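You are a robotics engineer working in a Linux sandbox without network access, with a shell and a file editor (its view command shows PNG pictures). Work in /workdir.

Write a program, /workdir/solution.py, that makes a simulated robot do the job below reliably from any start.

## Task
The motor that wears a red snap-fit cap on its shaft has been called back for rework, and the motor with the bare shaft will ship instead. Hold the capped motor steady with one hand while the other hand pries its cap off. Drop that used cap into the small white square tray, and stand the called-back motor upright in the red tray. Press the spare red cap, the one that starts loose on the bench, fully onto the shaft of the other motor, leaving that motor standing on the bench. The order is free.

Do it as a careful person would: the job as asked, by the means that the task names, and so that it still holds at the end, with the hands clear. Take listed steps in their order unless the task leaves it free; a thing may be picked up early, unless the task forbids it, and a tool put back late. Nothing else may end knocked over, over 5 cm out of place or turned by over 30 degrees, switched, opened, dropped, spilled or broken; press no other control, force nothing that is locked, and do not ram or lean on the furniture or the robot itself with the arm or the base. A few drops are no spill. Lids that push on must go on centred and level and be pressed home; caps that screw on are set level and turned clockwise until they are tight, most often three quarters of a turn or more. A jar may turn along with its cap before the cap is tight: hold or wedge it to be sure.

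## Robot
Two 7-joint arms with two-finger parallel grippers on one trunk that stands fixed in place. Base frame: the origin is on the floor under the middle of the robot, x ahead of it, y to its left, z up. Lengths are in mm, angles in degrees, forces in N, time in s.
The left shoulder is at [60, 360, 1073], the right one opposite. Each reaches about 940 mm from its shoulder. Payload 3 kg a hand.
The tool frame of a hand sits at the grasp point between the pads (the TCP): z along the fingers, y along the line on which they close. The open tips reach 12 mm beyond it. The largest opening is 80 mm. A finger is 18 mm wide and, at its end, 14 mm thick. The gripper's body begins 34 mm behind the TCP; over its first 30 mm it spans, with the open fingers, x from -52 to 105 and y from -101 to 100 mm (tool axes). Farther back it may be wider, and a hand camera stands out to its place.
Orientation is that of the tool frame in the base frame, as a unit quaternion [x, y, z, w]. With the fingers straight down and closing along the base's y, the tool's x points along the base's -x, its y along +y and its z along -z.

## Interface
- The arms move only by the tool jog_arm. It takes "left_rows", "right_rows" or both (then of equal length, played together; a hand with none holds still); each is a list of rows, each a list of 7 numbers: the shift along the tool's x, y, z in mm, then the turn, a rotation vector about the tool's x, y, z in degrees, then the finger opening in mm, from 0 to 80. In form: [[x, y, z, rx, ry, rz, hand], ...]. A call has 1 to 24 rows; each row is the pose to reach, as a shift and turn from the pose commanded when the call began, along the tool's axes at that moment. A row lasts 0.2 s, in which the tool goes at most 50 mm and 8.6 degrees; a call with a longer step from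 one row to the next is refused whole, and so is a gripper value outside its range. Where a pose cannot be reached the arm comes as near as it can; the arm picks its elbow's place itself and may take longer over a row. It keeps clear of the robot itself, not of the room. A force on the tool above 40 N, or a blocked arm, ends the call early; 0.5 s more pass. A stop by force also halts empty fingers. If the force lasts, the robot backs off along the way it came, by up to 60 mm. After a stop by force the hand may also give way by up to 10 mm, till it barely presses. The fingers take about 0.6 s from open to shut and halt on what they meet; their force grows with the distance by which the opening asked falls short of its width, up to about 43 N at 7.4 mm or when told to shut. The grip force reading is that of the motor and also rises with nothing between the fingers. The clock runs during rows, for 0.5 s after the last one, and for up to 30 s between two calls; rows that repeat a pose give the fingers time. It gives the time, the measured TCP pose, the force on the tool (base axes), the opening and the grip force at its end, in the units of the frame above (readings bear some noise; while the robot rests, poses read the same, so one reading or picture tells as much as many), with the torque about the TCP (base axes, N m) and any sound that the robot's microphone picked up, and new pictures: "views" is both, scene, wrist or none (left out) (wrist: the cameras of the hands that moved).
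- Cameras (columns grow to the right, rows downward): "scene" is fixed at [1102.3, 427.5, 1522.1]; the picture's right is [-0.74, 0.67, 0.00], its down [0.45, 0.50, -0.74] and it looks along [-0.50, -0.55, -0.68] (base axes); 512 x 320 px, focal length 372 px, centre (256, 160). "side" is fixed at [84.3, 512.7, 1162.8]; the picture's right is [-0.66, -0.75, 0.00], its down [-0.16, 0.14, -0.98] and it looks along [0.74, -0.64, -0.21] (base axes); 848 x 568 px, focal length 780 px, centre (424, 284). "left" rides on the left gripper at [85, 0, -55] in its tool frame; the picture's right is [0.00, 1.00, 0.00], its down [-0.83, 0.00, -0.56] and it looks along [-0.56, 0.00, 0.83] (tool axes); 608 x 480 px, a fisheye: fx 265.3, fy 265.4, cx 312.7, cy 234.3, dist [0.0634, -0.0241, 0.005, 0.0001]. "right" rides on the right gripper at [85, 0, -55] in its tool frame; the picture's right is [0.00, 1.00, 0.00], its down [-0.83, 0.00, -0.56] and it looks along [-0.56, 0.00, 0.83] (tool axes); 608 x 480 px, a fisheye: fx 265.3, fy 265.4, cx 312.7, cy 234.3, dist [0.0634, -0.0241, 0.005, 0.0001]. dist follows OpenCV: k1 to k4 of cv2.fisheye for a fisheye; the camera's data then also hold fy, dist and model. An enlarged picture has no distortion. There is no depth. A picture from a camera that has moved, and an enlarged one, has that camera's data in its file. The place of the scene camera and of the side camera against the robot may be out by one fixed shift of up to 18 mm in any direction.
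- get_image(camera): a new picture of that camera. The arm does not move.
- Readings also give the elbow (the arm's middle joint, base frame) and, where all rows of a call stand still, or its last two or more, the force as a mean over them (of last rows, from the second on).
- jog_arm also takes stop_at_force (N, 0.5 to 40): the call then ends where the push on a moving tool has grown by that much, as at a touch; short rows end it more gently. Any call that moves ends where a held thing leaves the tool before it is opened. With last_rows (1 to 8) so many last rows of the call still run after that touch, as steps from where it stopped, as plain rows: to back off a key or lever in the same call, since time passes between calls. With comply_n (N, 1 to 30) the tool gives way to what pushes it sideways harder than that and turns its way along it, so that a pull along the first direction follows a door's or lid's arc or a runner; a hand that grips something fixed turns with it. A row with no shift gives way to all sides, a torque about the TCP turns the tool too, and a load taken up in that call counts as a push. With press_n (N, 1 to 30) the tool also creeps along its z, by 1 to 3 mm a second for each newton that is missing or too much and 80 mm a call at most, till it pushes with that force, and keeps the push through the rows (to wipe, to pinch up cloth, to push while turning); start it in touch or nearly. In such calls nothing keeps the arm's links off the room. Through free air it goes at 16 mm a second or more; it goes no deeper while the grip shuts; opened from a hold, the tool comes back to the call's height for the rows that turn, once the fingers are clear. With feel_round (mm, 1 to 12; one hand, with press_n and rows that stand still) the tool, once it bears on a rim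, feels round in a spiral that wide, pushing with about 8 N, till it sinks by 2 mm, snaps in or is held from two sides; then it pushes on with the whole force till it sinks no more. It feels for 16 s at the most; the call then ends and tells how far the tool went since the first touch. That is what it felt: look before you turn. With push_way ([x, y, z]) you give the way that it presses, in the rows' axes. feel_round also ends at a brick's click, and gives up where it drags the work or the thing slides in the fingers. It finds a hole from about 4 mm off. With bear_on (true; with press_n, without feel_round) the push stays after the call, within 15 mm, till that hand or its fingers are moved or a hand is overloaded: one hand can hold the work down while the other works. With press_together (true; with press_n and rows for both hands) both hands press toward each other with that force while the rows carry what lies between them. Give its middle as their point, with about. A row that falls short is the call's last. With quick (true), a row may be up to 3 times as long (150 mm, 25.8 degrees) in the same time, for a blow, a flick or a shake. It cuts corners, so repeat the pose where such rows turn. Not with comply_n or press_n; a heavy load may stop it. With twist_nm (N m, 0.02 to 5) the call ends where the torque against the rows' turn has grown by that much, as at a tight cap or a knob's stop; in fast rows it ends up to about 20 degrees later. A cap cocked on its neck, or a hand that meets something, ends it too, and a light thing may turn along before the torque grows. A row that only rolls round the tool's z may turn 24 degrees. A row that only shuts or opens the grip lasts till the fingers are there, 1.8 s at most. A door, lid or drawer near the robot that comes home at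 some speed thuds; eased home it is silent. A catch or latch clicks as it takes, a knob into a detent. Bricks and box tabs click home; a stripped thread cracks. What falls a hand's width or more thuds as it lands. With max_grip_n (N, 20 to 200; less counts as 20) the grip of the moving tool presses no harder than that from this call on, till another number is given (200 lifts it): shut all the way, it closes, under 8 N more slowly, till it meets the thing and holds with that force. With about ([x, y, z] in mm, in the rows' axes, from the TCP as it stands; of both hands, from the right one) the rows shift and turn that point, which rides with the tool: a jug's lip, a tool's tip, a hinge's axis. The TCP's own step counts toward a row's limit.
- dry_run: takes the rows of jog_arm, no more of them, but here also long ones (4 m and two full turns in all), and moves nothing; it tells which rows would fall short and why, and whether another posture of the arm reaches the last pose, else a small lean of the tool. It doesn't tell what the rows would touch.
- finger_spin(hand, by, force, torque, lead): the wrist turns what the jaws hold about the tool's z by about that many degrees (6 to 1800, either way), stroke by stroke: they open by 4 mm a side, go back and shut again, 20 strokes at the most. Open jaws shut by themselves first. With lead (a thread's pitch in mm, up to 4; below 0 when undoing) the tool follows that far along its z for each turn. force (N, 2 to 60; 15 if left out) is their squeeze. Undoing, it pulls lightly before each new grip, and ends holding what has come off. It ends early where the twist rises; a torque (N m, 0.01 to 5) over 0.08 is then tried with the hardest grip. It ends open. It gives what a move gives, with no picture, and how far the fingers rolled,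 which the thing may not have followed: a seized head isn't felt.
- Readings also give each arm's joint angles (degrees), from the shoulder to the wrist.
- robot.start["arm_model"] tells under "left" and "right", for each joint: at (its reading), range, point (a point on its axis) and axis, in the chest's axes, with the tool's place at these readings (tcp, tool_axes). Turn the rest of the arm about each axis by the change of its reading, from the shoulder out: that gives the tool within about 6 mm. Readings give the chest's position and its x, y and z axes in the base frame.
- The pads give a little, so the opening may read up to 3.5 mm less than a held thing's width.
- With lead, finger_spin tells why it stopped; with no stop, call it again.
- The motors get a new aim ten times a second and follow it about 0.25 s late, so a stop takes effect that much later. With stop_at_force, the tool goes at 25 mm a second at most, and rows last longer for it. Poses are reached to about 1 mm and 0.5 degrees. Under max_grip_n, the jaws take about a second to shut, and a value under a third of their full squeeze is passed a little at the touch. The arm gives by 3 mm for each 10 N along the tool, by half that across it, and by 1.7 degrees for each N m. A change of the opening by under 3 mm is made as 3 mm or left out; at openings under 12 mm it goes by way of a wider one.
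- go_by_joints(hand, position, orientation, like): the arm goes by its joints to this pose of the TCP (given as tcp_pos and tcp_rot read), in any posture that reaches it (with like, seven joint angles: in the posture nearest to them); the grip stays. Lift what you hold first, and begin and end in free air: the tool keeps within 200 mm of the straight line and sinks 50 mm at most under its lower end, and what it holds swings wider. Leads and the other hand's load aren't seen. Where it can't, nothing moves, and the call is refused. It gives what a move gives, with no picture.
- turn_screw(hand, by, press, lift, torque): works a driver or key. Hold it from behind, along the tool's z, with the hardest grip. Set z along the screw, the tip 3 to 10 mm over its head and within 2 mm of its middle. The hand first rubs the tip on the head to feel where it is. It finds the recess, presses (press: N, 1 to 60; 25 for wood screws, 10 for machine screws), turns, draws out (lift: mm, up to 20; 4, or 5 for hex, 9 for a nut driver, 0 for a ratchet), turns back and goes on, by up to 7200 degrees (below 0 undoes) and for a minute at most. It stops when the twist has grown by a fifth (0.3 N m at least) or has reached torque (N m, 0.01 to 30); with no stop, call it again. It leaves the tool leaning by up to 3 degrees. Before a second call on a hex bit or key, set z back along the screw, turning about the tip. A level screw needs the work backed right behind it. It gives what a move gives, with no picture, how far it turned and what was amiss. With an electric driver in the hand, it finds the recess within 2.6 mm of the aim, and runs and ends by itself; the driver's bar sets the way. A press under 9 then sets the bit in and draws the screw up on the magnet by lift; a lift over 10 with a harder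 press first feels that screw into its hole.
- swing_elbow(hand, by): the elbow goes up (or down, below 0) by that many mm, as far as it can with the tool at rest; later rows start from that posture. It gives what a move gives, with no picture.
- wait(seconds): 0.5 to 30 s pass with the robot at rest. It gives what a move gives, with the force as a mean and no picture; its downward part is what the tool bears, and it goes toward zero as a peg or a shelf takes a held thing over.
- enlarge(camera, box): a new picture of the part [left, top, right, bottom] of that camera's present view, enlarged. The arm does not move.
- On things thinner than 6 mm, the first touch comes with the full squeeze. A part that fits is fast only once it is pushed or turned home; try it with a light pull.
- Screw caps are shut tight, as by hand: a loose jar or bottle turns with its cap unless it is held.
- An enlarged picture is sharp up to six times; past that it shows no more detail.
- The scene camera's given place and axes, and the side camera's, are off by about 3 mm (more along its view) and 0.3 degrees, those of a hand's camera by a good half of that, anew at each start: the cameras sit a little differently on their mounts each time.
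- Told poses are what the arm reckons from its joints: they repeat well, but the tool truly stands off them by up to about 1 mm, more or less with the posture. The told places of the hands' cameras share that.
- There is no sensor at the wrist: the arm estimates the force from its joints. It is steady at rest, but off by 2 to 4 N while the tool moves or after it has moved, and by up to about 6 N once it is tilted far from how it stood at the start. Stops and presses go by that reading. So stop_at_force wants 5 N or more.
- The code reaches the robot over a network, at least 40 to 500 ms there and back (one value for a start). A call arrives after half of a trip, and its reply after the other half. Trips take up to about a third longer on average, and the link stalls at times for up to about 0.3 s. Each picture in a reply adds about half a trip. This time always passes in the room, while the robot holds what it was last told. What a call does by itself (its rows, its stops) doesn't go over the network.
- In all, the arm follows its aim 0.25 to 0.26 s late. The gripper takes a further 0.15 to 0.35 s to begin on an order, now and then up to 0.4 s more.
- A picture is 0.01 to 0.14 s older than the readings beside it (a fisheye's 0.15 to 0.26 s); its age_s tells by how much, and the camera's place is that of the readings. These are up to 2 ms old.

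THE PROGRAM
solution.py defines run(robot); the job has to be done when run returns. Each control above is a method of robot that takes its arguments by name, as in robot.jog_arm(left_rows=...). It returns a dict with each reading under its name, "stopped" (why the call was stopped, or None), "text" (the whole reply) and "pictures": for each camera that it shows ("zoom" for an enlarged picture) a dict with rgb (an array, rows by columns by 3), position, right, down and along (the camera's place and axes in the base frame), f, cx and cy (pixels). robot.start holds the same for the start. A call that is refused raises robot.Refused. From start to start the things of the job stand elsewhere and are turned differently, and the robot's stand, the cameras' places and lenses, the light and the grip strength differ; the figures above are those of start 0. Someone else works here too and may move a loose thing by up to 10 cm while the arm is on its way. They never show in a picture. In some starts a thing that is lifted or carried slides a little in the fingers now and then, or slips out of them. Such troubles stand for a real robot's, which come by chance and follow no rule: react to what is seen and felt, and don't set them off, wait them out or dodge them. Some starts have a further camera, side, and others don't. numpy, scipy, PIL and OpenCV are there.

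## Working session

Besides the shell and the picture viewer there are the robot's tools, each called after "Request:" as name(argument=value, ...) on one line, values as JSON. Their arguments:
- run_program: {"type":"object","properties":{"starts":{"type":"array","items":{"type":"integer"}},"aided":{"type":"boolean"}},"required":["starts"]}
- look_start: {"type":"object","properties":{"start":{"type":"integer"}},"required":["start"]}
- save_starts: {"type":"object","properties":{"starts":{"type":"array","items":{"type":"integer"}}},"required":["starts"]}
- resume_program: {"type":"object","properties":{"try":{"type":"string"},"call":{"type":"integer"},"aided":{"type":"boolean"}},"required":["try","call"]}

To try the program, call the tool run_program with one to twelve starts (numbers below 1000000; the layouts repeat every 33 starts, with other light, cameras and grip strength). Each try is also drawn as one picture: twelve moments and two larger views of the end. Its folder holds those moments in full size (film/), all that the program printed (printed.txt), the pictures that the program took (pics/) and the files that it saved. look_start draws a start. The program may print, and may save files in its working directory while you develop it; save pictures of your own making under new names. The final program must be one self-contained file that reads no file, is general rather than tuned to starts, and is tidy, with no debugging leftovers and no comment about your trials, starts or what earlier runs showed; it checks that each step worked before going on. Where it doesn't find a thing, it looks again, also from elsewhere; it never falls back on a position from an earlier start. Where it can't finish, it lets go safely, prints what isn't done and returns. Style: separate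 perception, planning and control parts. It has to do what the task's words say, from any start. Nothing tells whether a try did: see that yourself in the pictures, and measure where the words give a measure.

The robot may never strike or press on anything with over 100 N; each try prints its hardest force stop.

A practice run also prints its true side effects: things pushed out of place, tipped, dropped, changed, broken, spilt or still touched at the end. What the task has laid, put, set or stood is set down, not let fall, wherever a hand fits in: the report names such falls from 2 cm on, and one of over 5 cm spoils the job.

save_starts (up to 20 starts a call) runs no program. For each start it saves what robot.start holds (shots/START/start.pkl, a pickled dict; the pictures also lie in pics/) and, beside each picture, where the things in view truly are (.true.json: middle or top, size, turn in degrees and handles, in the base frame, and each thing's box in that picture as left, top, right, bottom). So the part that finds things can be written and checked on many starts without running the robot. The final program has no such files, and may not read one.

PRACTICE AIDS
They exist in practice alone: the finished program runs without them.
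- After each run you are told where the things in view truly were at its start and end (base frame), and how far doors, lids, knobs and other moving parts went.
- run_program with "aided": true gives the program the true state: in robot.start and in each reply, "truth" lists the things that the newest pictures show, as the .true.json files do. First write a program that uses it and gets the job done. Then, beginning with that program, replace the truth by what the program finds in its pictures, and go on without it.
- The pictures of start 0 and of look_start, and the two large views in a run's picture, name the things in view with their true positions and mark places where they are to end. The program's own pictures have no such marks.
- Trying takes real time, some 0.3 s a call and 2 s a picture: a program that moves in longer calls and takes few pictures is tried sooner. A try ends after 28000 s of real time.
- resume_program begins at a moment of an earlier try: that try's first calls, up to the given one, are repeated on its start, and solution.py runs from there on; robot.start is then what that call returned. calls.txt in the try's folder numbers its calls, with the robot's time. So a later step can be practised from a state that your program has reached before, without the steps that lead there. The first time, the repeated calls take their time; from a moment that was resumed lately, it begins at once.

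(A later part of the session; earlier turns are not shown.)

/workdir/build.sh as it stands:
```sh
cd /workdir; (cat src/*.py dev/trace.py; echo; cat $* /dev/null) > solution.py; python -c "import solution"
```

```bash
cd /workdir && cat src/f_job.py dev/trace.py dev/drop.py lg.sh
```

```text
class Moved(Setback):
    """A thing is no longer where the plan had it, but its new place is known."""


class Worker:
    """Both arms with what they know of the bench; does and checks single steps."""

    def __init__(self, robot):
        readings = dict(robot.start)
        self.arms = {hand: Arm(robot, hand, readings) for hand in HANDS}
        self.planner = Planner({hand: arm.model for hand, arm in self.arms.items()})
        self.start_pictures = robot.start["pictures"]
        self.scene = Scene(None, {})
        self.last_seen = {}
        self.grasps = []
        self.pressed_home = False
        self.set_in_tray = False

    def other(self, arm):
        return self.arms[OTHER[arm.hand]]

    def note(self, name, thing):
        self.scene = self.scene.with_thing(name, thing)

    def swing(self, arm, posture, scene):
        if np.abs(posture - arm.joints).max() > 1:
            arm.swing(joint_path(arm.model, scene, arm.joints, posture, arm.width, self.other(arm).balls))

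    def park(self, arm, scene):
        if arm.model.pose(PARKED).gap(arm.pose)[0] > 10:
            self.swing(arm, PARKED, scene)

    # ---- looking ----

    def first_views(self):
        """The hands' views at the start, and the bench as all cameras show it then."""
        views = [arm.view(self.other(arm), self.start_pictures[hand]) for hand, arm in self.arms.items()]
        every = views + [View(picture, views[0].robot_balls) for camera, picture in self.start_pictures.items()
                         if camera not in HANDS]
        return views, Bench(every, rough_bench_height(every, min(arm.pose.p[2] for arm in self.arms.values())))

    def views_from(self, postures, bench):
        aloft, views = Scene(bench, {}, headroom=220.0), []
        for hand, posture in sorted(postures, key=lambda option: (option[0], option[1][0])):
            arm = self.arms[hand]
            self.park(self.other(arm), aloft)
            self.swing(arm, posture, aloft)
            arm.rest()
            views.append(arm.view(self.other(arm)))
        return views

    def survey(self):
        """Look over the whole bench, from more places as long as something is missing."""
        self.last_seen.update(self.scene.things)
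        if self.scene.bench is None:
            views, bench = self.first_views()
        else:
            views, bench = [], self.scene.bench
            for arm in self.arms.values():
                self.park(arm, self.scene)
        models, within_reach = self.planner.models, partial(self.planner.hands_for, leeway=100)
        postures, things, over_cup = lookouts(models, bench), self.last_seen, False
        for count in (5, 0, 3, 3):
            batch = list(itertools.islice(postures, count))
            if "cup" in things and not over_cup:
                batch, over_cup = batch + [lookout_over(models, bench, things["cup"].middle)], True
            views += self.views_from(batch, bench)
            feet = [thing.pose.p[2] for thing in things.values() if thing.upright and thing.pose.p[2] < bench.z + 30]
            bench = Bench(views, self.scene.bench.z if self.last_seen else
                          np.median(feet) if feet else bench_height(views, bench.z + 200))
            things = take_stock(views, bench, self.last_seen, within_reach)
            if over_cup and not unaccounted(things):
                break
        self.scene = Scene(bench, things)
        trace("survey", self, views=views)

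    def glance(self, arm, target):
        """A view from where the hand is; checks that the target and the things around it are in their places."""
        view, things = arm.view(self.other(arm)), self.scene.things
        for name, thing in things.items():
            if name != arm.load and (in_sight if name == target else in_plain_sight)(name, view, things):
                now = track(name, view, self.scene.things, self.scene.bench)
                if now is None and name == target:
                    trace("lost " + name, self, views=[view])
                    raise Setback(f"lost sight of the {WORDS[name]}")
                if now is not None and now.is_off(thing):
                    self.note(name, now)
                    trace(f"moved {name} {np.round(now.middle - thing.middle)}", self, views=[view])
        trace(f"glance {target}", self, views=[view])
        if self.scene.things is not things:
            raise Moved("something has been moved")
        return view

    def note_load(self, arm):
        self.note(arm.load, self.scene.things[arm.load].at(arm.pose @ arm.grip.inverse()))

    def measure_load(self, arm, view):
        """See how the load lies in the fingers; tells whether it has slid."""
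        believed = self.scene.things[arm.load]
        held = find_in_fingers(believed, view, arm.pose.R)
        if held is None:
            raise Setback(f"the {WORDS[arm.load]} is askew in the fingers")
        if arm.load == "spare":
            held = with_true_ends(held, [view])
        arm.grip = held.pose.inverse() @ arm.pose
        self.note(arm.load, held)
        trace(f"in hand {np.round(believed.pose.to_local(held.middle) - believed.pose.to_local(believed.middle), 1)} "
              f"{np.round(to_rotvec(believed.pose.R.T @ held.pose.R), 1)} e{evidence(held, [view]).edges:.2f}", self, views=[view])
        return held.is_off(believed)

    # ---- handling ----

    def grasp(self, station, name, shape):
        """Come in, measure the named thing from close by, and grip its part of this shape."""
        arm, planned = self.arms[station.hand], self.scene.things[name]
        self.grasps.append(station.pose)
        self.swing(arm, station.far_joints, self.scene)
        arm.rest()
        views = [self.glance(arm, name)]
        arm.opening, arm.way_out = station.opening, [station.far]
        arm.move(station.near)
        wide = self.glance(arm, name)
        top = planned.pose.to_world([0, 0, 0.75 * planned.shape.height])
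        views.append(arm.close_view(self.other(arm), wide, [top], 15 + 0.6 * planned.shape.height))
        thing = fit(planned, views, ON_BENCH if planned.shape is CAP else ANY_HEIGHT, others=all_but(self.scene.things, name))
        self.note(name, thing)
        if thing.shape is CAP and with_true_ends(thing, views) is not thing:
            self.note(name, thing.end_for_end())
            raise Moved(f"the {WORDS[name]} lies the other way round")
        trace(f"grasp {name} {np.round(thing.middle - planned.middle, 1)}", self, views=views)
        correction = thing.pose @ planned.pose.inverse()
        pose, near = correction @ station.pose, correction @ station.near
        arm.way_out = [near, station.far]
        arm.move(near.shifted(0.2 * (pose.p - near.p)))
        if arm.feel_to(pose) and arm.pose.gap(pose)[0] > 3:
            raise Setback(f"the hand met something on its way to the {WORDS[name]}")
        arm.heard = ""
        arm.set_opening(0.0)
        if abs(arm.width - held_width(shape, station.grip)) > 5:
            raise Setback(f"the grip on the {WORDS[name]} failed")
        arm.grip = station.grip @ pose.inverse() @ arm.pose
        return arm

    def release(self, arm):
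        """Open the fingers and draw the hand back into free air."""
        if arm.load:
            self.note_load(arm)
        if arm.opening == 0:
            arm.set_opening(opening_for(arm.width))
        arm.load = None
        arm.withdraw()

    def travel(self, arm, path):
        """Carry the load along a path, and check that it is still there."""
        try:
            arm.move(*path)
        finally:
            self.note_load(arm)
            arm.way_out = [arm.pose.shifted(max(self.scene.bench.z + 160 - arm.pose.p[2], 20) * UP)]
        if not self.holds_load(arm):
            raise Setback(f"the {WORDS[arm.load]} slipped out")

    def holds_load(self, arm):
        return arm.load is not None and arm.width > self.scene.things[arm.load].shape.width - 6

    def delivery(self, arm, goal):
        scene, shape = self.scene.without(arm.load), self.scene.things[arm.load].shape
        placings = self.planner.placings(arm.hand, scene, shape, arm.grip, goal)
        scene = replace(scene, other_arm=self.other(arm).balls)
        return cheapest(itertools.islice(self.planner.deliveries(scene, shape, placings, arm.joints, arm.aim), 5))

    def carry(self, arm, goal):
        """Bring the load over its goal, following that if it is moved; gives the station and a view from there."""
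        for _ in range(5):
            delivery = self.delivery(arm, goal)
            if delivery is None:
                break
            station, path = delivery.station, delivery.path
            try:
                if len(path) > 18:
                    self.travel(arm, path[:-12])
                    self.glance(arm, None)
                    path = path[-12:]
                self.travel(arm, path)
                view = self.glance(arm, goal.host)
            except Moved:
                continue
            if not self.measure_load(arm, view):
                return station, view
        raise Setback(f"found no way to bring the {WORDS[arm.load]} to its place")

    def set_down(self, arm, goal):
        """Lower the load till it stands, or in the white tray till it hangs low inside, and let go."""
        station, _ = self.carry(arm, goal)
        pose = station.pose if goal is IN_CUP else station.pose @ station.grip.inverse() @ arm.grip
        self.travel(arm, [pose.shifted((arm.aim.p[2] - pose.p[2]) * UP)])
        touched = arm.feel_to(pose if goal is IN_CUP else pose.shifted(-8 * UP), force=6.0)
        self.note_load(arm)
        trace(f"set down {touched} {np.round(arm.pose.p - pose.p, 1)} {arm.force}", self)
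        if not self.holds_load(arm) or arm.pose.p[2] > pose.p[2] + 6 or not (touched or goal is IN_CUP):
            raise Setback(f"the {WORDS[arm.load]} did not come to rest where it should")
        self.set_in_tray |= goal is IN_TRAY
        arm.way_out, name = [station.near.shifted(pose.p - station.pose.p), station.far], arm.load
        self.release(arm)
        if goal.host is None:
            self.note(name, self.scene.things[name].settled(self.scene.bench.z))

    def aim_at_shaft(self, arm, station, wide):
        """Measure the held cap and the shaft in the same close views; gives the tool's pose with the cap seated."""
        motor, other = self.scene.things["shipping"], self.other(arm)
        marks = [motor.pose.to_world([0, 0, MOTOR_TOP])]
        views = [arm.close_view(other, wide, marks, 45)]
        motor = fit(motor, views, others=all_but(self.scene.things, "shipping"))
        seat = Pose(seated_cap(motor).pose.p, (station.pose @ station.grip.inverse()).R)
        above = (seat @ arm.grip).shifted((SHAFT_TOP - CAP_SEAT + 8) * UP)
        self.travel(arm, [above.shifted(-16 * seat.R[:, 0])])
        wide = self.glance(arm, "shipping")
        close = arm.close_view(other, wide, marks + [arm.pose.p], 26)
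        self.measure_load(arm, close)
        motor = fit(motor, views + [close], ANY_HEIGHT, 2.0)
        motor = fit(motor, [close], ON_BENCH, 1.5, all_but(self.scene.things, "shipping"))
        self.note("shipping", motor)
        trace("aim", self, views=views + [close])
        return Pose(seated_cap(motor).pose.p, seat.R) @ arm.grip

    def press_on(self, arm):
        """Slide the spare cap down the shaft and press it home."""
        station, wide = self.carry(arm, ON_SHAFT)
        seated = self.aim_at_shaft(arm, station, wide)
        seated = seated.shifted(arm.aim.p - arm.pose.p)
        depth = SHAFT_TOP - CAP_SEAT
        for offset in np.vstack([np.zeros(2), circle(0.7, count=6), circle(1.4, count=10)]):
            aim = seated.shifted(np.r_[offset, 0])
            self.travel(arm, [arm.aim.shifted(max(aim.p[2] + depth + 4 - arm.aim.p[2], 0) * UP), aim.shifted((depth + 4) * UP)])
            idle = arm.force[2]
            touched = arm.feel_to(aim, force=7.0, speed=1.5)
            trace(f"insert {offset} {touched} {np.round(arm.pose.p - aim.p, 1)} {arm.force}", self)
            if arm.pose.p[2] < aim.p[2] + depth - 6:
                break
        else:
            raise Setback("the cap does not find the shaft")
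        arm.way_out = [station.near.shifted(aim.p - station.pose.p), station.far]
        arm.load = None
        self.scene = self.scene.without("spare")
        self.note("shipping", Thing(CAPPED_MOTOR, self.scene.things["shipping"].pose))
        self.pressed_home = arm.press(idle, 35.0)
        trace(f"pressed {np.round(arm.pose.p - aim.p, 1)} {arm.force} {arm.heard}", self)
        self.release(arm)

    def press_again(self, step):
        self.park(self.arms[OTHER[step.grasp.hand]], self.scene)
        arm = self.grasp(step.grasp, "shipping", CAP)
        self.pressed_home = arm.press(arm.force, 38.0)
        self.release(arm)

    def transfer(self, step):
        self.park(self.arms[OTHER[step.grasp.hand]], self.scene)
        arm = self.grasp(step.grasp, step.name, self.scene.things[step.name].shape)
        arm.load = step.name
        if step.goal is ON_SHAFT:
            self.press_on(arm)
        else:
            self.set_down(arm, step.goal)

    def pry(self, step):
        """Hold the motor, pull its cap off with the other hand, and put that cap into the white tray."""
        self.park(self.arms[step.pull.hand], self.scene)
        planned = self.scene.things["rework"]
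        holder = self.grasp(step.hold, "rework", CAPPED_MOTOR)
        self.note("rework", planned)
        puller = self.grasp(step.pull, "rework", CAP)
        puller.way_out[0] = puller.way_out[0].shifted(LIFT * UP)
        puller.move(puller.aim.shifted(LIFT * UP), speed=2.0)
        trace(f"pulled {puller.width} {puller.heard} {puller.force} {holder.force}", self)
        if puller.width < CAP.width - 6:
            raise Setback("the fingers slid off the used cap")
        puller.load = "used"
        self.note("used", seated_cap(planned))
        self.note("rework", Thing(BARE_MOTOR, self.scene.things["rework"].pose))
        if self.delivery(puller, IN_CUP) is None:
            self.travel(puller, puller.way_out)
            self.release(holder)
            self.park(holder, self.scene.without("used"))
        self.set_down(puller, IN_CUP)
        self.park(puller, self.scene)
        self.release(holder)

    def do(self, step):
        self.grasps = []
        try:
            {Transfer: self.transfer, Pry: self.pry, Press: self.press_again}[type(step)](step)
        except Moved:
            self.let_go()
        except Exception:
            self.planner.failed += self.grasps
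            raise

    def let_go(self):
        """After a setback: set down what is still held, and free both hands."""
        for arm in sorted(self.arms.values(), key=lambda arm: arm.load is None and arm.opening == 0):
            if self.holds_load(arm):
                try:
                    self.set_down(arm, on_bench(*self.planner.stopovers(self.scene, arm.load, may_lie=True)))
                except Setback as setback:
                    print("Setback:", setback)
                    arm.feel_to(arm.aim.shifted((self.scene.bench.z - arm.aim.p[2]) * UP))
            self.release(arm)


# =============================================================================
# The job
# =============================================================================

WORDS = {"tray": "red tray", "cup": "white tray", "rework": "called-back motor", "shipping": "motor that ships",
         "used": "used cap", "spare": "spare cap"}


def open_points(worker):
    """What is not done: for each point its words, the things that it needs, and a way to plan it."""
    things, planner = worker.scene.things, worker.planner

    def lies_in(name, tray):
        return name in things and tray in things and things[tray].contains(things[name])

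    def pry(scene):
        return planner.pry(scene, planner.hands_for(scene.things["cup"].middle, 20))

    if "shipping" in things and not things["shipping"].upright:
        yield "the motor that ships does not stand", ["shipping"], partial(planner.set_aside, name="shipping", may_lie=False)
    if not is_worn("spare", things):
        yield "the spare cap is not on its shaft", ["spare", "shipping"], partial(planner.transfer, name="spare", goal=ON_SHAFT)
    elif not worker.pressed_home:
        yield "the spare cap has not snapped home", ["shipping", "shipping"], planner.press
    if is_worn("used", things):
        yield "the used cap is still on its motor, which is not in the red tray", ["rework", "cup"], pry
        return
    if not lies_in("used", "cup"):
        yield "the used cap is not in the white tray", ["used", "cup"], partial(planner.transfer, name="used", goal=IN_CUP)
    if not (lies_in("rework", "tray") and things["rework"].upright and worker.set_in_tray):
        yield ("the called-back motor has not been stood in the red tray", ["rework", "tray"],
               partial(planner.transfer, name="rework", goal=IN_TRAY))


def work(worker):
    """Do steps as long as there are any; tells whether there was one."""
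    for count in range(12):
        things = worker.scene.things
        chores = [(name, plan) for _, (name, *hosts), plan in open_points(worker)
                  if name in things and all(host in things and things[host].upright for host in hosts)]
        step = worker.planner.next_step(worker.scene, chores)
        trace("step", worker, step=step)
        if step is None:
            return count > 0
        worker.do(step)
    return True


def run(robot):
    worker = Worker(robot)
    for _ in range(12):
        try:
            worker.let_go()
            worker.survey()
            if unaccounted(worker.scene.things):
                worker.survey()
            if not work(worker):
                break
        except (Setback, robot.Refused) as setback:
            print("Setback:", setback)
            trace(f"SETBACK {setback}", worker)
    try:
        worker.let_go()
        for arm in worker.arms.values():
            worker.park(arm, worker.scene)
    except (Setback, robot.Refused) as setback:
        print("Setback:", setback)
    undone = [words for words, _, _ in open_points(worker)]
    print("Not done: " + "; ".join(undone) + "." if undone else "The job is done.")


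import pickle, time
_n = [0, time.time()]
np.set_printoptions(precision=1, suppress=True, linewidth=200)
def _desc(st):
    z=st.pose.R[:,2]; return f"{st.hand[0]} {np.round(st.pose.p)} az{azimuth(z):.0f} lean{np.degrees(np.arccos(-z[2])):.0f}{'A' if st.pose.R[2,0]>0 else 'B'} h{(st.grip.p+3*st.grip.R[:,2])[2]:.0f} c{st.cost:.1f}"
def trace(text, worker, views=(), step=None):
    SH=[BARE_MOTOR,CAPPED_MOTOR,RED_TRAY,WHITE_TRAY,CAP]; _n[0]+=1; th=worker.scene.things
    if isinstance(step,Pry): text+=' pry '+_desc(step.hold)+' / '+_desc(step.pull)
    elif isinstance(step,Press): text+=' press '+_desc(step.grasp)
    elif step: text+=f' {step.name}->{step.goal.host} '+_desc(step.grasp)
    if text=='survey': text+=f' z{worker.scene.bench.z:.1f} n{len(views)} '+' '.join(f"{n}{'*' if t.shape is CAPPED_MOTOR else ''}{'' if t.upright else '~'}{np.round(t.middle).astype(int)}" for n,t in th.items())
    with open('log.txt','a') as f: print(_n[0],f"t{worker.arms['left'].readings['t']:.0f}",text,file=f)
    if views: pickle.dump(([{k:(cv2.imencode('.png',x.astype(np.uint8))[1] if k=='rgb' else (x.p,x.R) if k=='camera' else x) for k,x in v.__dict__.items() if k in('rgb','size','camera','eye','focal','centre','bend','robot_balls')} for v in views],{n:(SH.index(t.shape),t.pose.p,t.pose.R) for n,t in th.items()},worker.scene.bench.z),open(f'v{_n[0]}.pkl','wb'))

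_jog0=Arm._jog; _drops={}; _rng=np.random.default_rng(); _W=[]
_init0=Worker.__init__
def _init(self,robot): _init0(self,robot); _W.append(self)
Worker.__init__=_init
def _jog(self,poses,**o):
    if self.load and not o and len(poses)>8 and _drops.get(self.load,0)<1 and _rng.random()<0.7:
        _drops[self.load]=_drops.get(self.load,0)+1
        k=int(_rng.integers(1,len(poses)-4)); poses=poses[:k+4]; w=_W[0]
        rows=[[*self.aim.to_local(p.p),*to_rotvec(self.aim.R.T@p.R),0 if i<k else min(self.width+14,80)] for i,p in enumerate(poses)]
        self._take(self.robot.jog_arm(**{f"{self.hand}_rows":np.round(rows,3).tolist()})); self.aim=poses[-1]
        at=poses[k+1]@self.grip.inverse()
        trace(f"DROP {self.load} at {np.round(at.p-w.scene.bench.z*UP)} tilt {np.degrees(np.arccos(min(at.R[2,2],1))):.0f}",w)
        self.opening=rows[-1][-1]; self.readings[f"{self.hand}_gripper_width"]=0.0
        return "dropped on purpose"
    return _jog0(self,poses,**o)
Arm._jog=_jog
# brief logs of the newest run batch
cd /workdir; n=${1:-$(ls runs | grep _start | tail -1 | cut -c1-3)}
for d in runs/${n}_start*; do echo "== ${d#runs/}"; grep -E "SETBACK|moved|lost|insert|pressed|set down True" $d/log.txt | cut -c1-130; done
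```

```bash
cd /workdir && sh build.sh && tail -5 solution.py | cut -c1-150 && free -m && df -h . | tail -1
```

```text
    elif step: text+=f' {step.name}->{step.goal.host} '+_desc(step.grasp)
    if text=='survey': text+=f' z{worker.scene.bench.z:.1f} n{len(views)} '+' '.join(f"{n}{'*' if t.shape is CAPPED_MOTOR else ''}{'' if t.upright els
    with open('log.txt','a') as f: print(_n[0],f"t{worker.arms['left'].readings['t']:.0f}",text,file=f)
    if views: pickle.dump(([{k:(cv2.imencode('.png',x.astype(np.uint8))[1] if k=='rgb' else (x.p,x.R) if k=='camera' else x) for k,x in v.__dict__.ite

               total        used        free      shared  buff/cache   available
Mem:            3984         361        3513          13         333        3623
Swap:              0           0           0
/dev/vda        252G  3.5G   78G   5% /
```

Request:
run_program(starts=[132,133,134,135,136,137])

```text
start 132: the program ran to its end; ended at 402 s after 156 calls; force stops 0; side effects: none; picture: runs/018_start132/film.png
truly, at the start (base frame, mm): finished motor middle [855.0, 176.0, 841.0], turned -110.0 degrees; shaft cap middle [854.0, 176.0, 903.0], turned -110.0 degrees; white counting cup middle [832.0, -357.0, 819.0], turned 105.0 degrees; red rework tray top [858.0, 37.0, 803.0], turned 178.0 degrees; finished motor middle [657.0, 44.0, 841.0], turned 20.0 degrees; motor shaft middle [657.0, 43.0, 899.0], turned to 0.0 degrees (shut 0.0, open 360.0); front carton flap middle [697.0, -605.0, 991.0], turned to 125.9 degrees (shut 0.0, open 150.0)
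truly, at the end (base frame, mm): finished motor middle [857.0, 37.0, 845.0], turned 28.0 degrees; shaft cap middle [830.0, -364.0, 811.0], turned -119.0 degrees; white counting cup middle [832.0, -357.0, 819.0], turned 105.0 degrees; finished motor middle [657.0, 44.0, 841.0], turned 20.0 degrees; front carton flap middle [697.0, -605.0, 991.0], turned to 125.9 degrees (shut 0.0, open 150.0)
truly, parts that move: motor shaft turns from 0 (shut) to 360 (open) degrees: 0 at the start, 0 to 0.3 on the way, 0.3 at the end; front carton flap turns from 0 (shut) to 150 (open) degrees: 125.9 at the start, 125.9 to 125.9 on the way, 125.9 at the end; back carton flap turns from 0 (shut) to 150 (open) degrees: 126.7 at the start, 126.7 to 126.7 on the way, 126.7 at the end; packing bench left drawer slides from 0 (shut) to 340 (open) mm: 0 at the start, 0 to 0 on the way, 0 at the end; blow-off box blow button slides from 0 (shut) to 4 (open) mm: -0 at the start, -0 to -0 on the way, -0 at the end; blow-off box power switch turns from 0 (shut) to 90 (open) degrees: 0 at the start, 0 to 0 on the way, 0 at the end; front carton flap turns from 0 (shut) to 150 (open) degrees: 125.9 at the start, 125.9 to 125.9 on the way, 125.9 at the end; back carton flap turns from 0 (shut) to 150 (open) degrees: 126.7 at the start, 126.7 to 126.7 on the way, 126.7 at the end
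The job is done.

start 133: the program ran to its end; ended at 380 s after 150 calls; force stops 0; side effects: none; picture: runs/018_start133/film.png
truly, at the start (base frame, mm): finished motor middle [879.0, 169.0, 847.0], turned 22.0 degrees; shaft cap middle [879.0, 168.0, 909.0], turned 22.0 degrees; white counting cup middle [816.0, -354.0, 825.0], turned -175.0 degrees; red rework tray top [904.0, -24.0, 809.0], turned 48.0 degrees; finished motor middle [693.0, -154.0, 847.0], turned -89.0 degrees; motor shaft middle [692.0, -154.0, 905.0], turned to -0.0 degrees (shut 0.0, open 360.0)
truly, at the end (base frame, mm): finished motor middle [886.0, -41.0, 851.0], turned 3.0 degrees; shaft cap middle [804.0, -351.0, 817.0], turned 32.0 degrees; white counting cup middle [816.0, -354.0, 825.0], turned -175.0 degrees; red rework tray top [904.0, -24.0, 809.0], turned 48.0 degrees; finished motor middle [693.0, -154.0, 847.0], turned -89.0 degrees; front carton flap middle [691.0, -665.0, 998.0], turned to 121.6 degrees (shut 0.0, open 150.0)
truly, parts that move: motor shaft turns from 0 (shut) to 360 (open) degrees: -0 at the start, -0 to -0 on the way, -0 at the end; front carton flap turns from 0 (shut) to 150 (open) degrees: 121.6 at the start, 121.6 to 121.6 on the way, 121.6 at the end; packing bench left drawer slides from 0 (shut) to 340 (open) mm: 41.6 at the start, 41.6 to 41.6 on the way, 41.6 at the end; blow-off box blow button slides from 0 (shut) to 4 (open) mm: -0 at the start, -0 to -0 on the way, -0 at the end; blow-off box power switch turns from 0 (shut) to 90 (open) degrees: 0 at the start, 0 to 0 on the way, 0 at the end; front carton flap turns from 0 (shut) to 150 (open) degrees: 121.6 at the start, 121.6 to 121.6 on the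 way, 121.6 at the end; back carton flap turns from 0 (shut) to 150 (open) degrees: 125.8 at the start, 125.8 to 125.8 on the way, 125.8 at the end; front carton flap turns from 0 (shut) to 150 (open) degrees: 131.3 at the start, 131.3 to 131.3 on the way, 131.3 at the end
The job is done.

start 134: the program ran to its end; ended at 277 s after 129 calls; force stops 0; side effects: none; picture: runs/018_start134/film.png
truly, at the start (base frame, mm): finished motor middle [675.0, 180.0, 844.0], turned -153.0 degrees; shaft cap middle [674.0, 180.0, 906.0], turned -153.0 degrees; white counting cup middle [731.0, -182.0, 822.0], turned -73.0 degrees; red rework tray top [862.0, 157.0, 806.0], turned 4.0 degrees; finished motor middle [663.0, 36.0, 844.0], turned -125.0 degrees; motor shaft middle [662.0, 37.0, 902.0], turned to -0.0 degrees (shut 0.0, open 360.0); shaft cap middle [821.0, -38.0, 814.0], turned 95.0 degrees; front carton flap middle [690.0, -542.0, 986.0], turned to 145.4 degrees (shut 0.0, open 150.0); back carton flap middle [852.0, -528.0, 994.0], turned to 124.2 degrees (shut 0.0, open 150.0); packing bench left drawer middle [729.0, 64.0, 691.0], slid to 0.0 (shut 0.0, open 340.0); shipping carton middle [775.0, -534.0, 884.0], turned -85.0 degrees
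truly, at the end (base frame, mm): finished motor middle [839.0, 156.0, 848.0], turned -86.0 degrees; shaft cap middle [733.0, -162.0, 814.0], turned -171.0 degrees; white counting cup middle [731.0, -182.0, 822.0], turned -73.0 degrees; finished motor middle [664.0, 38.0, 844.0], turned -126.0 degrees; front carton flap middle [690.0, -542.0, 986.0], turned to 145.4 degrees (shut 0.0, open 150.0); blow-off box power switch middle [695.0, 664.0, 856.0], turned to 0.0 degrees (shut 0.0, open 90.0); blow-off box blow button middle [709.0, 583.0, 856.0], slid to -0.0 (shut 0.0, open 4.0); blow-off box guard lid middle [655.0, 860.0, 936.0], turned to -0.0 degrees (shut 0.0, open 100.0)
truly, parts that move: motor shaft turns from 0 (shut) to 360 (open) degrees: -0 at the start, -0.1 to 0.4 on the way, 0.4 at the end; front carton flap turns from 0 (shut) to 150 (open) degrees: 145.4 at the start, 145.4 to 145.4 on the way, 145.4 at the end; back carton flap turns from 0 (shut) to 150 (open) degrees: 124.2 at the start, 124.2 to 124.2 on the way, 124.2 at the end; packing bench left drawer slides from 0 (shut) to 340 (open) mm: 0 at the start, 0 to 0 on the way, 0 at the end; blow-off box blow button slides from 0 (shut) to 4 (open) mm: -0 at the start, -0 to -0 on the way, -0 at the end; blow-off box power switch turns from 0 (shut) to 90 (open) degrees: 0 at the start, 0 to 0 on the way, 0 at the end; blow-off box guard lid turns from 0 (shut) to 100 (open) degrees: -0 at the start, -0 to -0 on the way, -0 at the end; front carton flap turns from 0 (shut) to 150 (open) degrees: 145.4 at the start, 145.4 to 145.4 on the way, 145.4 at the end
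The job is done.

start 135: the program ran to its end; ended at 322 s after 139 calls; force stops 0; side effects: none; picture: runs/018_start135/film.png
truly, at the start (base frame, mm): finished motor middle [690.0, 83.0, 833.0], turned -66.0 degrees; shaft cap middle [689.0, 83.0, 895.0], turned -66.0 degrees; white counting cup middle [629.0, -322.0, 811.0], turned 108.0 degrees; red rework tray top [882.0, 13.0, 795.0], turned -5.0 degrees; finished motor middle [575.0, 6.0, 833.0], turned 31.0 degrees; motor shaft middle [575.0, 5.0, 891.0], turned to 0.0 degrees (shut 0.0, open 360.0); front carton flap middle [582.0, -625.0, 985.0], turned to 120.2 degrees (shut 0.0, open 150.0); shaft cap middle [799.0, -155.0, 804.0], turned 84.0 degrees; back carton flap middle [737.0, -641.0, 981.0], turned to 131.8 degrees (shut 0.0, open 150.0); desiccant sachet middle [894.0, 177.0, 796.0]; shipping carton middle [657.0, -633.0, 874.0], turned -96.0 degrees; blow-off box blow button middle [810.0, 476.0, 845.0], slid to -0.0 (shut 0.0, open 4.0); red rework tray middle [882.0, 13.0, 814.0], turned -5.0 degrees
truly, at the end (base frame, mm): finished motor middle [857.0, 15.0, 837.0], turned -80.0 degrees; shaft cap middle [622.0, -317.0, 803.0], turned 69.0 degrees; white counting cup middle [629.0, -322.0, 811.0], turned 108.0 degrees; finished motor middle [575.0, 6.0, 833.0], turned 31.0 degrees; front carton flap middle [582.0, -625.0, 985.0], turned to 120.2 degrees (shut 0.0, open 150.0); back carton flap middle [737.0, -641.0, 981.0], turned to 131.8 degrees (shut 0.0, open 150.0); shipping carton middle [657.0, -633.0, 874.0], turned -96.0 degrees
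truly, parts that move: motor shaft turns from 0 (shut) to 360 (open) degrees: 0 at the start, -0.2 to 0 on the way, -0.2 at the end; front carton flap turns from 0 (shut) to 150 (open) degrees: 120.2 at the start, 120.2 to 120.2 on the way, 120.2 at the end; back carton flap turns from 0 (shut) to 150 (open) degrees: 131.8 at the start, 131.8 to 131.8 on the way, 131.8 at the end; blow-off box blow button slides from 0 (shut) to 4 (open) mm: -0 at the start, -0 to -0 on the way, -0 at the end; packing bench left drawer slides from 0 (shut) to 340 (open) mm: 0 at the start, 0 to 0 on the way, 0 at the end; blow-off box power switch turns from 0 (shut) to 90 (open) degrees: 0 at the start, 0 to 0 on the way, 0 at the end; front carton flap turns from 0 (shut) to 150 (open) degrees: 120.2 at the start, 120.2 to 120.2 on the way, 120.2 at the end; front carton flap turns from 0 (shut) to 150 (open) degrees: 148.2 at the start, 148.2 to 148.2 on the way, 148.2 at the end
The job is done.

start 136: the program ran to its end; ended at 383 s after 149 calls; force stops 0; side effects: none; picture: runs/018_start136/film.png
truly, at the start (base frame, mm): finished motor middle [516.0, 508.0, 838.0], turned 147.0 degrees; shaft cap middle [517.0, 509.0, 900.0], turned 147.0 degrees; white counting cup middle [894.0, 233.0, 816.0], turned -33.0 degrees; red rework tray top [645.0, 685.0, 800.0], turned -136.0 degrees; finished motor middle [735.0, 429.0, 838.0], turned -46.0 degrees
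truly, at the end (base frame, mm): finished motor middle [645.0, 682.0, 842.0], turned -166.0 degrees; shaft cap middle [899.0, 277.0, 808.0], turned 62.0 degrees; white counting cup middle [894.0, 233.0, 816.0], turned -33.0 degrees; red rework tray top [645.0, 685.0, 800.0], turned -136.0 degrees; finished motor middle [735.0, 430.0, 838.0], turned -46.0 degrees; motor shaft middle [645.0, 683.0, 899.0], turned to 0.0 degrees (shut 0.0, open 360.0); red rework tray middle [645.0, 685.0, 818.0], turned -136.0 degrees
truly, parts that move: motor shaft turns from 0 (shut) to 360 (open) degrees: -0 at the start, -0 to -0 on the way, 0 at the end; packing bench left drawer slides from 0 (shut) to 340 (open) mm: 0 at the start, 0 to 0 on the way, 0 at the end; front carton flap turns from 0 (shut) to 150 (open) degrees: 142.5 at the start, 142.5 to 142.5 on the way, 142.5 at the end; back carton flap turns from 0 (shut) to 150 (open) degrees: 147.5 at the start, 147.5 to 147.5 on the way, 147.5 at the end; front carton flap turns from 0 (shut) to 150 (open) degrees: 120.7 at the start, 120.7 to 120.7 on the way, 120.7 at the end; front carton flap turns from 0 (shut) to 150 (open) degrees: 142.5 at the start, 142.5 to 142.5 on the way, 142.5 at the end; back carton flap turns from 0 (shut) to 150 (open) degrees: 147.5 at the start, 147.5 to 147.5 on the way, 147.5 at the end; back carton flap turns from 0 (shut) to 150 (open) degrees: 147.6 at the start, 147.6 to 147.6 on the way, 147.6 at the end
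The job is done.

start 137: the program ran to its end; ended at 295 s after 130 calls; force stops 0; side effects: none; picture: runs/018_start137/film.png
truly, at the start (base frame, mm): finished motor middle [723.0, 90.0, 835.0], turned -171.0 degrees; shaft cap middle [723.0, 91.0, 897.0], turned -171.0 degrees; white counting cup middle [879.0, -369.0, 813.0], turned -174.0 degrees; red rework tray top [841.0, 131.0, 797.0], turned -83.0 degrees; finished motor middle [647.0, -245.0, 835.0], turned -145.0 degrees; motor shaft middle [646.0, -244.0, 892.0], turned to -0.0 degrees (shut 0.0, open 360.0); front carton flap middle [742.0, -542.0, 976.0], turned to 148.5 degrees (shut 0.0, open 150.0); red rework tray middle [841.0, 131.0, 815.0], turned -83.0 degrees; desiccant sachet middle [887.0, 308.0, 797.0]
truly, at the end (base frame, mm): finished motor middle [840.0, 130.0, 839.0], turned -159.0 degrees; shaft cap middle [886.0, -361.0, 805.0], turned -144.0 degrees; white counting cup middle [879.0, -369.0, 813.0], turned -174.0 degrees; red rework tray top [841.0, 131.0, 797.0], turned -83.0 degrees; finished motor middle [647.0, -245.0, 835.0], turned -145.0 degrees; front carton flap middle [742.0, -542.0, 976.0], turned to 148.5 degrees (shut 0.0, open 150.0)
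truly, parts that move: motor shaft turns from 0 (shut) to 360 (open) degrees: -0 at the start, -0 to -0 on the way, -0 at the end; front carton flap turns from 0 (shut) to 150 (open) degrees: 148.5 at the start, 148.5 to 148.5 on the way, 148.5 at the end; back carton flap turns from 0 (shut) to 150 (open) degrees: 147.8 at the start, 147.8 to 147.8 on the way, 147.8 at the end; packing bench left drawer slides from 0 (shut) to 340 (open) mm: 0 at the start, 0 to 0 on the way, 0 at the end; blow-off box blow button slides from 0 (shut) to 4 (open) mm: -0 at the start, -0 to -0 on the way, -0 at the end; blow-off box power switch turns from 0 (shut) to 90 (open) degrees: 0 at the start, 0 to 0 on the way, 0 at the end; front carton flap turns from 0 (shut) to 150 (open) degrees: 148.5 at the start, 148.5 to 148.5 on the way, 148.5 at the end; front carton flap turns from 0 (shut) to 150 (open) degrees: 146.5 at the start, 146.5 to 146.5 on the way, 146.5 at the end
The job is done.
```

```bash
cd /workdir && sh lg.sh 018
```

```text
== 018_start132
12 t108 insert [0. 0.] True [0.3 0.3 3.2] [-0.5 -1.5  1.3]
13 t118 pressed [0.1 0.7 1.7] [0.2 0.2 2.1] snap
21 t200 set down True [-0.6  0.5  1. ] [ 0.7  1.4 -6.2]
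41 t347 set down True [-0.6 -0.4  2.1] [ 0.2 -1.  -5. ]
== 018_start133
12 t112 insert [0. 0.] False [-0.2 -0.2  1.9] [-1.8 -1.1 -0.9]
13 t121 pressed [-0.2  0.2  0.8] [-0.9 -1.  -3.3] snap
21 t178 set down True [-0.3 -0.1  0.7] [ 0.6  1.6 -4.9]
41 t325 set down True [-0.8 -0.2  0.6] [-1.5 -2.8 -5.4]
== 018_start134
12 t88 insert [0. 0.] True [0.1 0.2 2.5] [-1.1  2.5  1.3]
13 t95 pressed [2.  1.5 1. ] [-1.3  5.3  0.6] snap
33 t231 set down True [-0.1  0.8  4.8] [-0.4  1.4 -4.5]
== 018_start135
12 t101 insert [0. 0.] True [ 0.6 -0.1 21.5] [-0.1  0.2  1.5]
13 t104 insert [0.7 0. ] True [-0.1 -0.1 21.4] [ 0.8 -0.2  1.6]
14 t107 insert [0.4 0.6] True [ 0.2  0.3 21.5] [-0.5 -0.8  2. ]
15 t112 insert [-0.3  0.6] True [ 0.3 -0.2  2.3] [0.1 0.4 2.8]
16 t120 pressed [0.  0.1 0.9] [ 2.  -0.5  4.4] snap
36 t266 set down True [-0.8  0.5  2.9] [ 2.  -1.  -7.9]
== 018_start136
11 t114 insert [0. 0.] False [ 0.3 -0.6  2.2] [ 0.3 -2.3  3.3]
12 t122 pressed [ 0.5 -0.9  1.1] [ 1.3 -1.5  0.1] snap
20 t179 set down True [0.2 0.2 0.3] [ 1.3 -1.5 -8. ]
40 t332 set down True [ 0.6 -0.4  1. ] [-0.7  1.4 -6.2]
== 018_start137
12 t105 insert [0. 0.] False [-0.3  0.5  1.7] [-0.1 -1.9  2.7]
13 t112 pressed [-0.5  0.3  0.2] [ 1.8 -2.  -0.9] snap
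32 t251 set down True [ 0.2 -0.5  0.5] [-1.5 -1.  -1.5]
```

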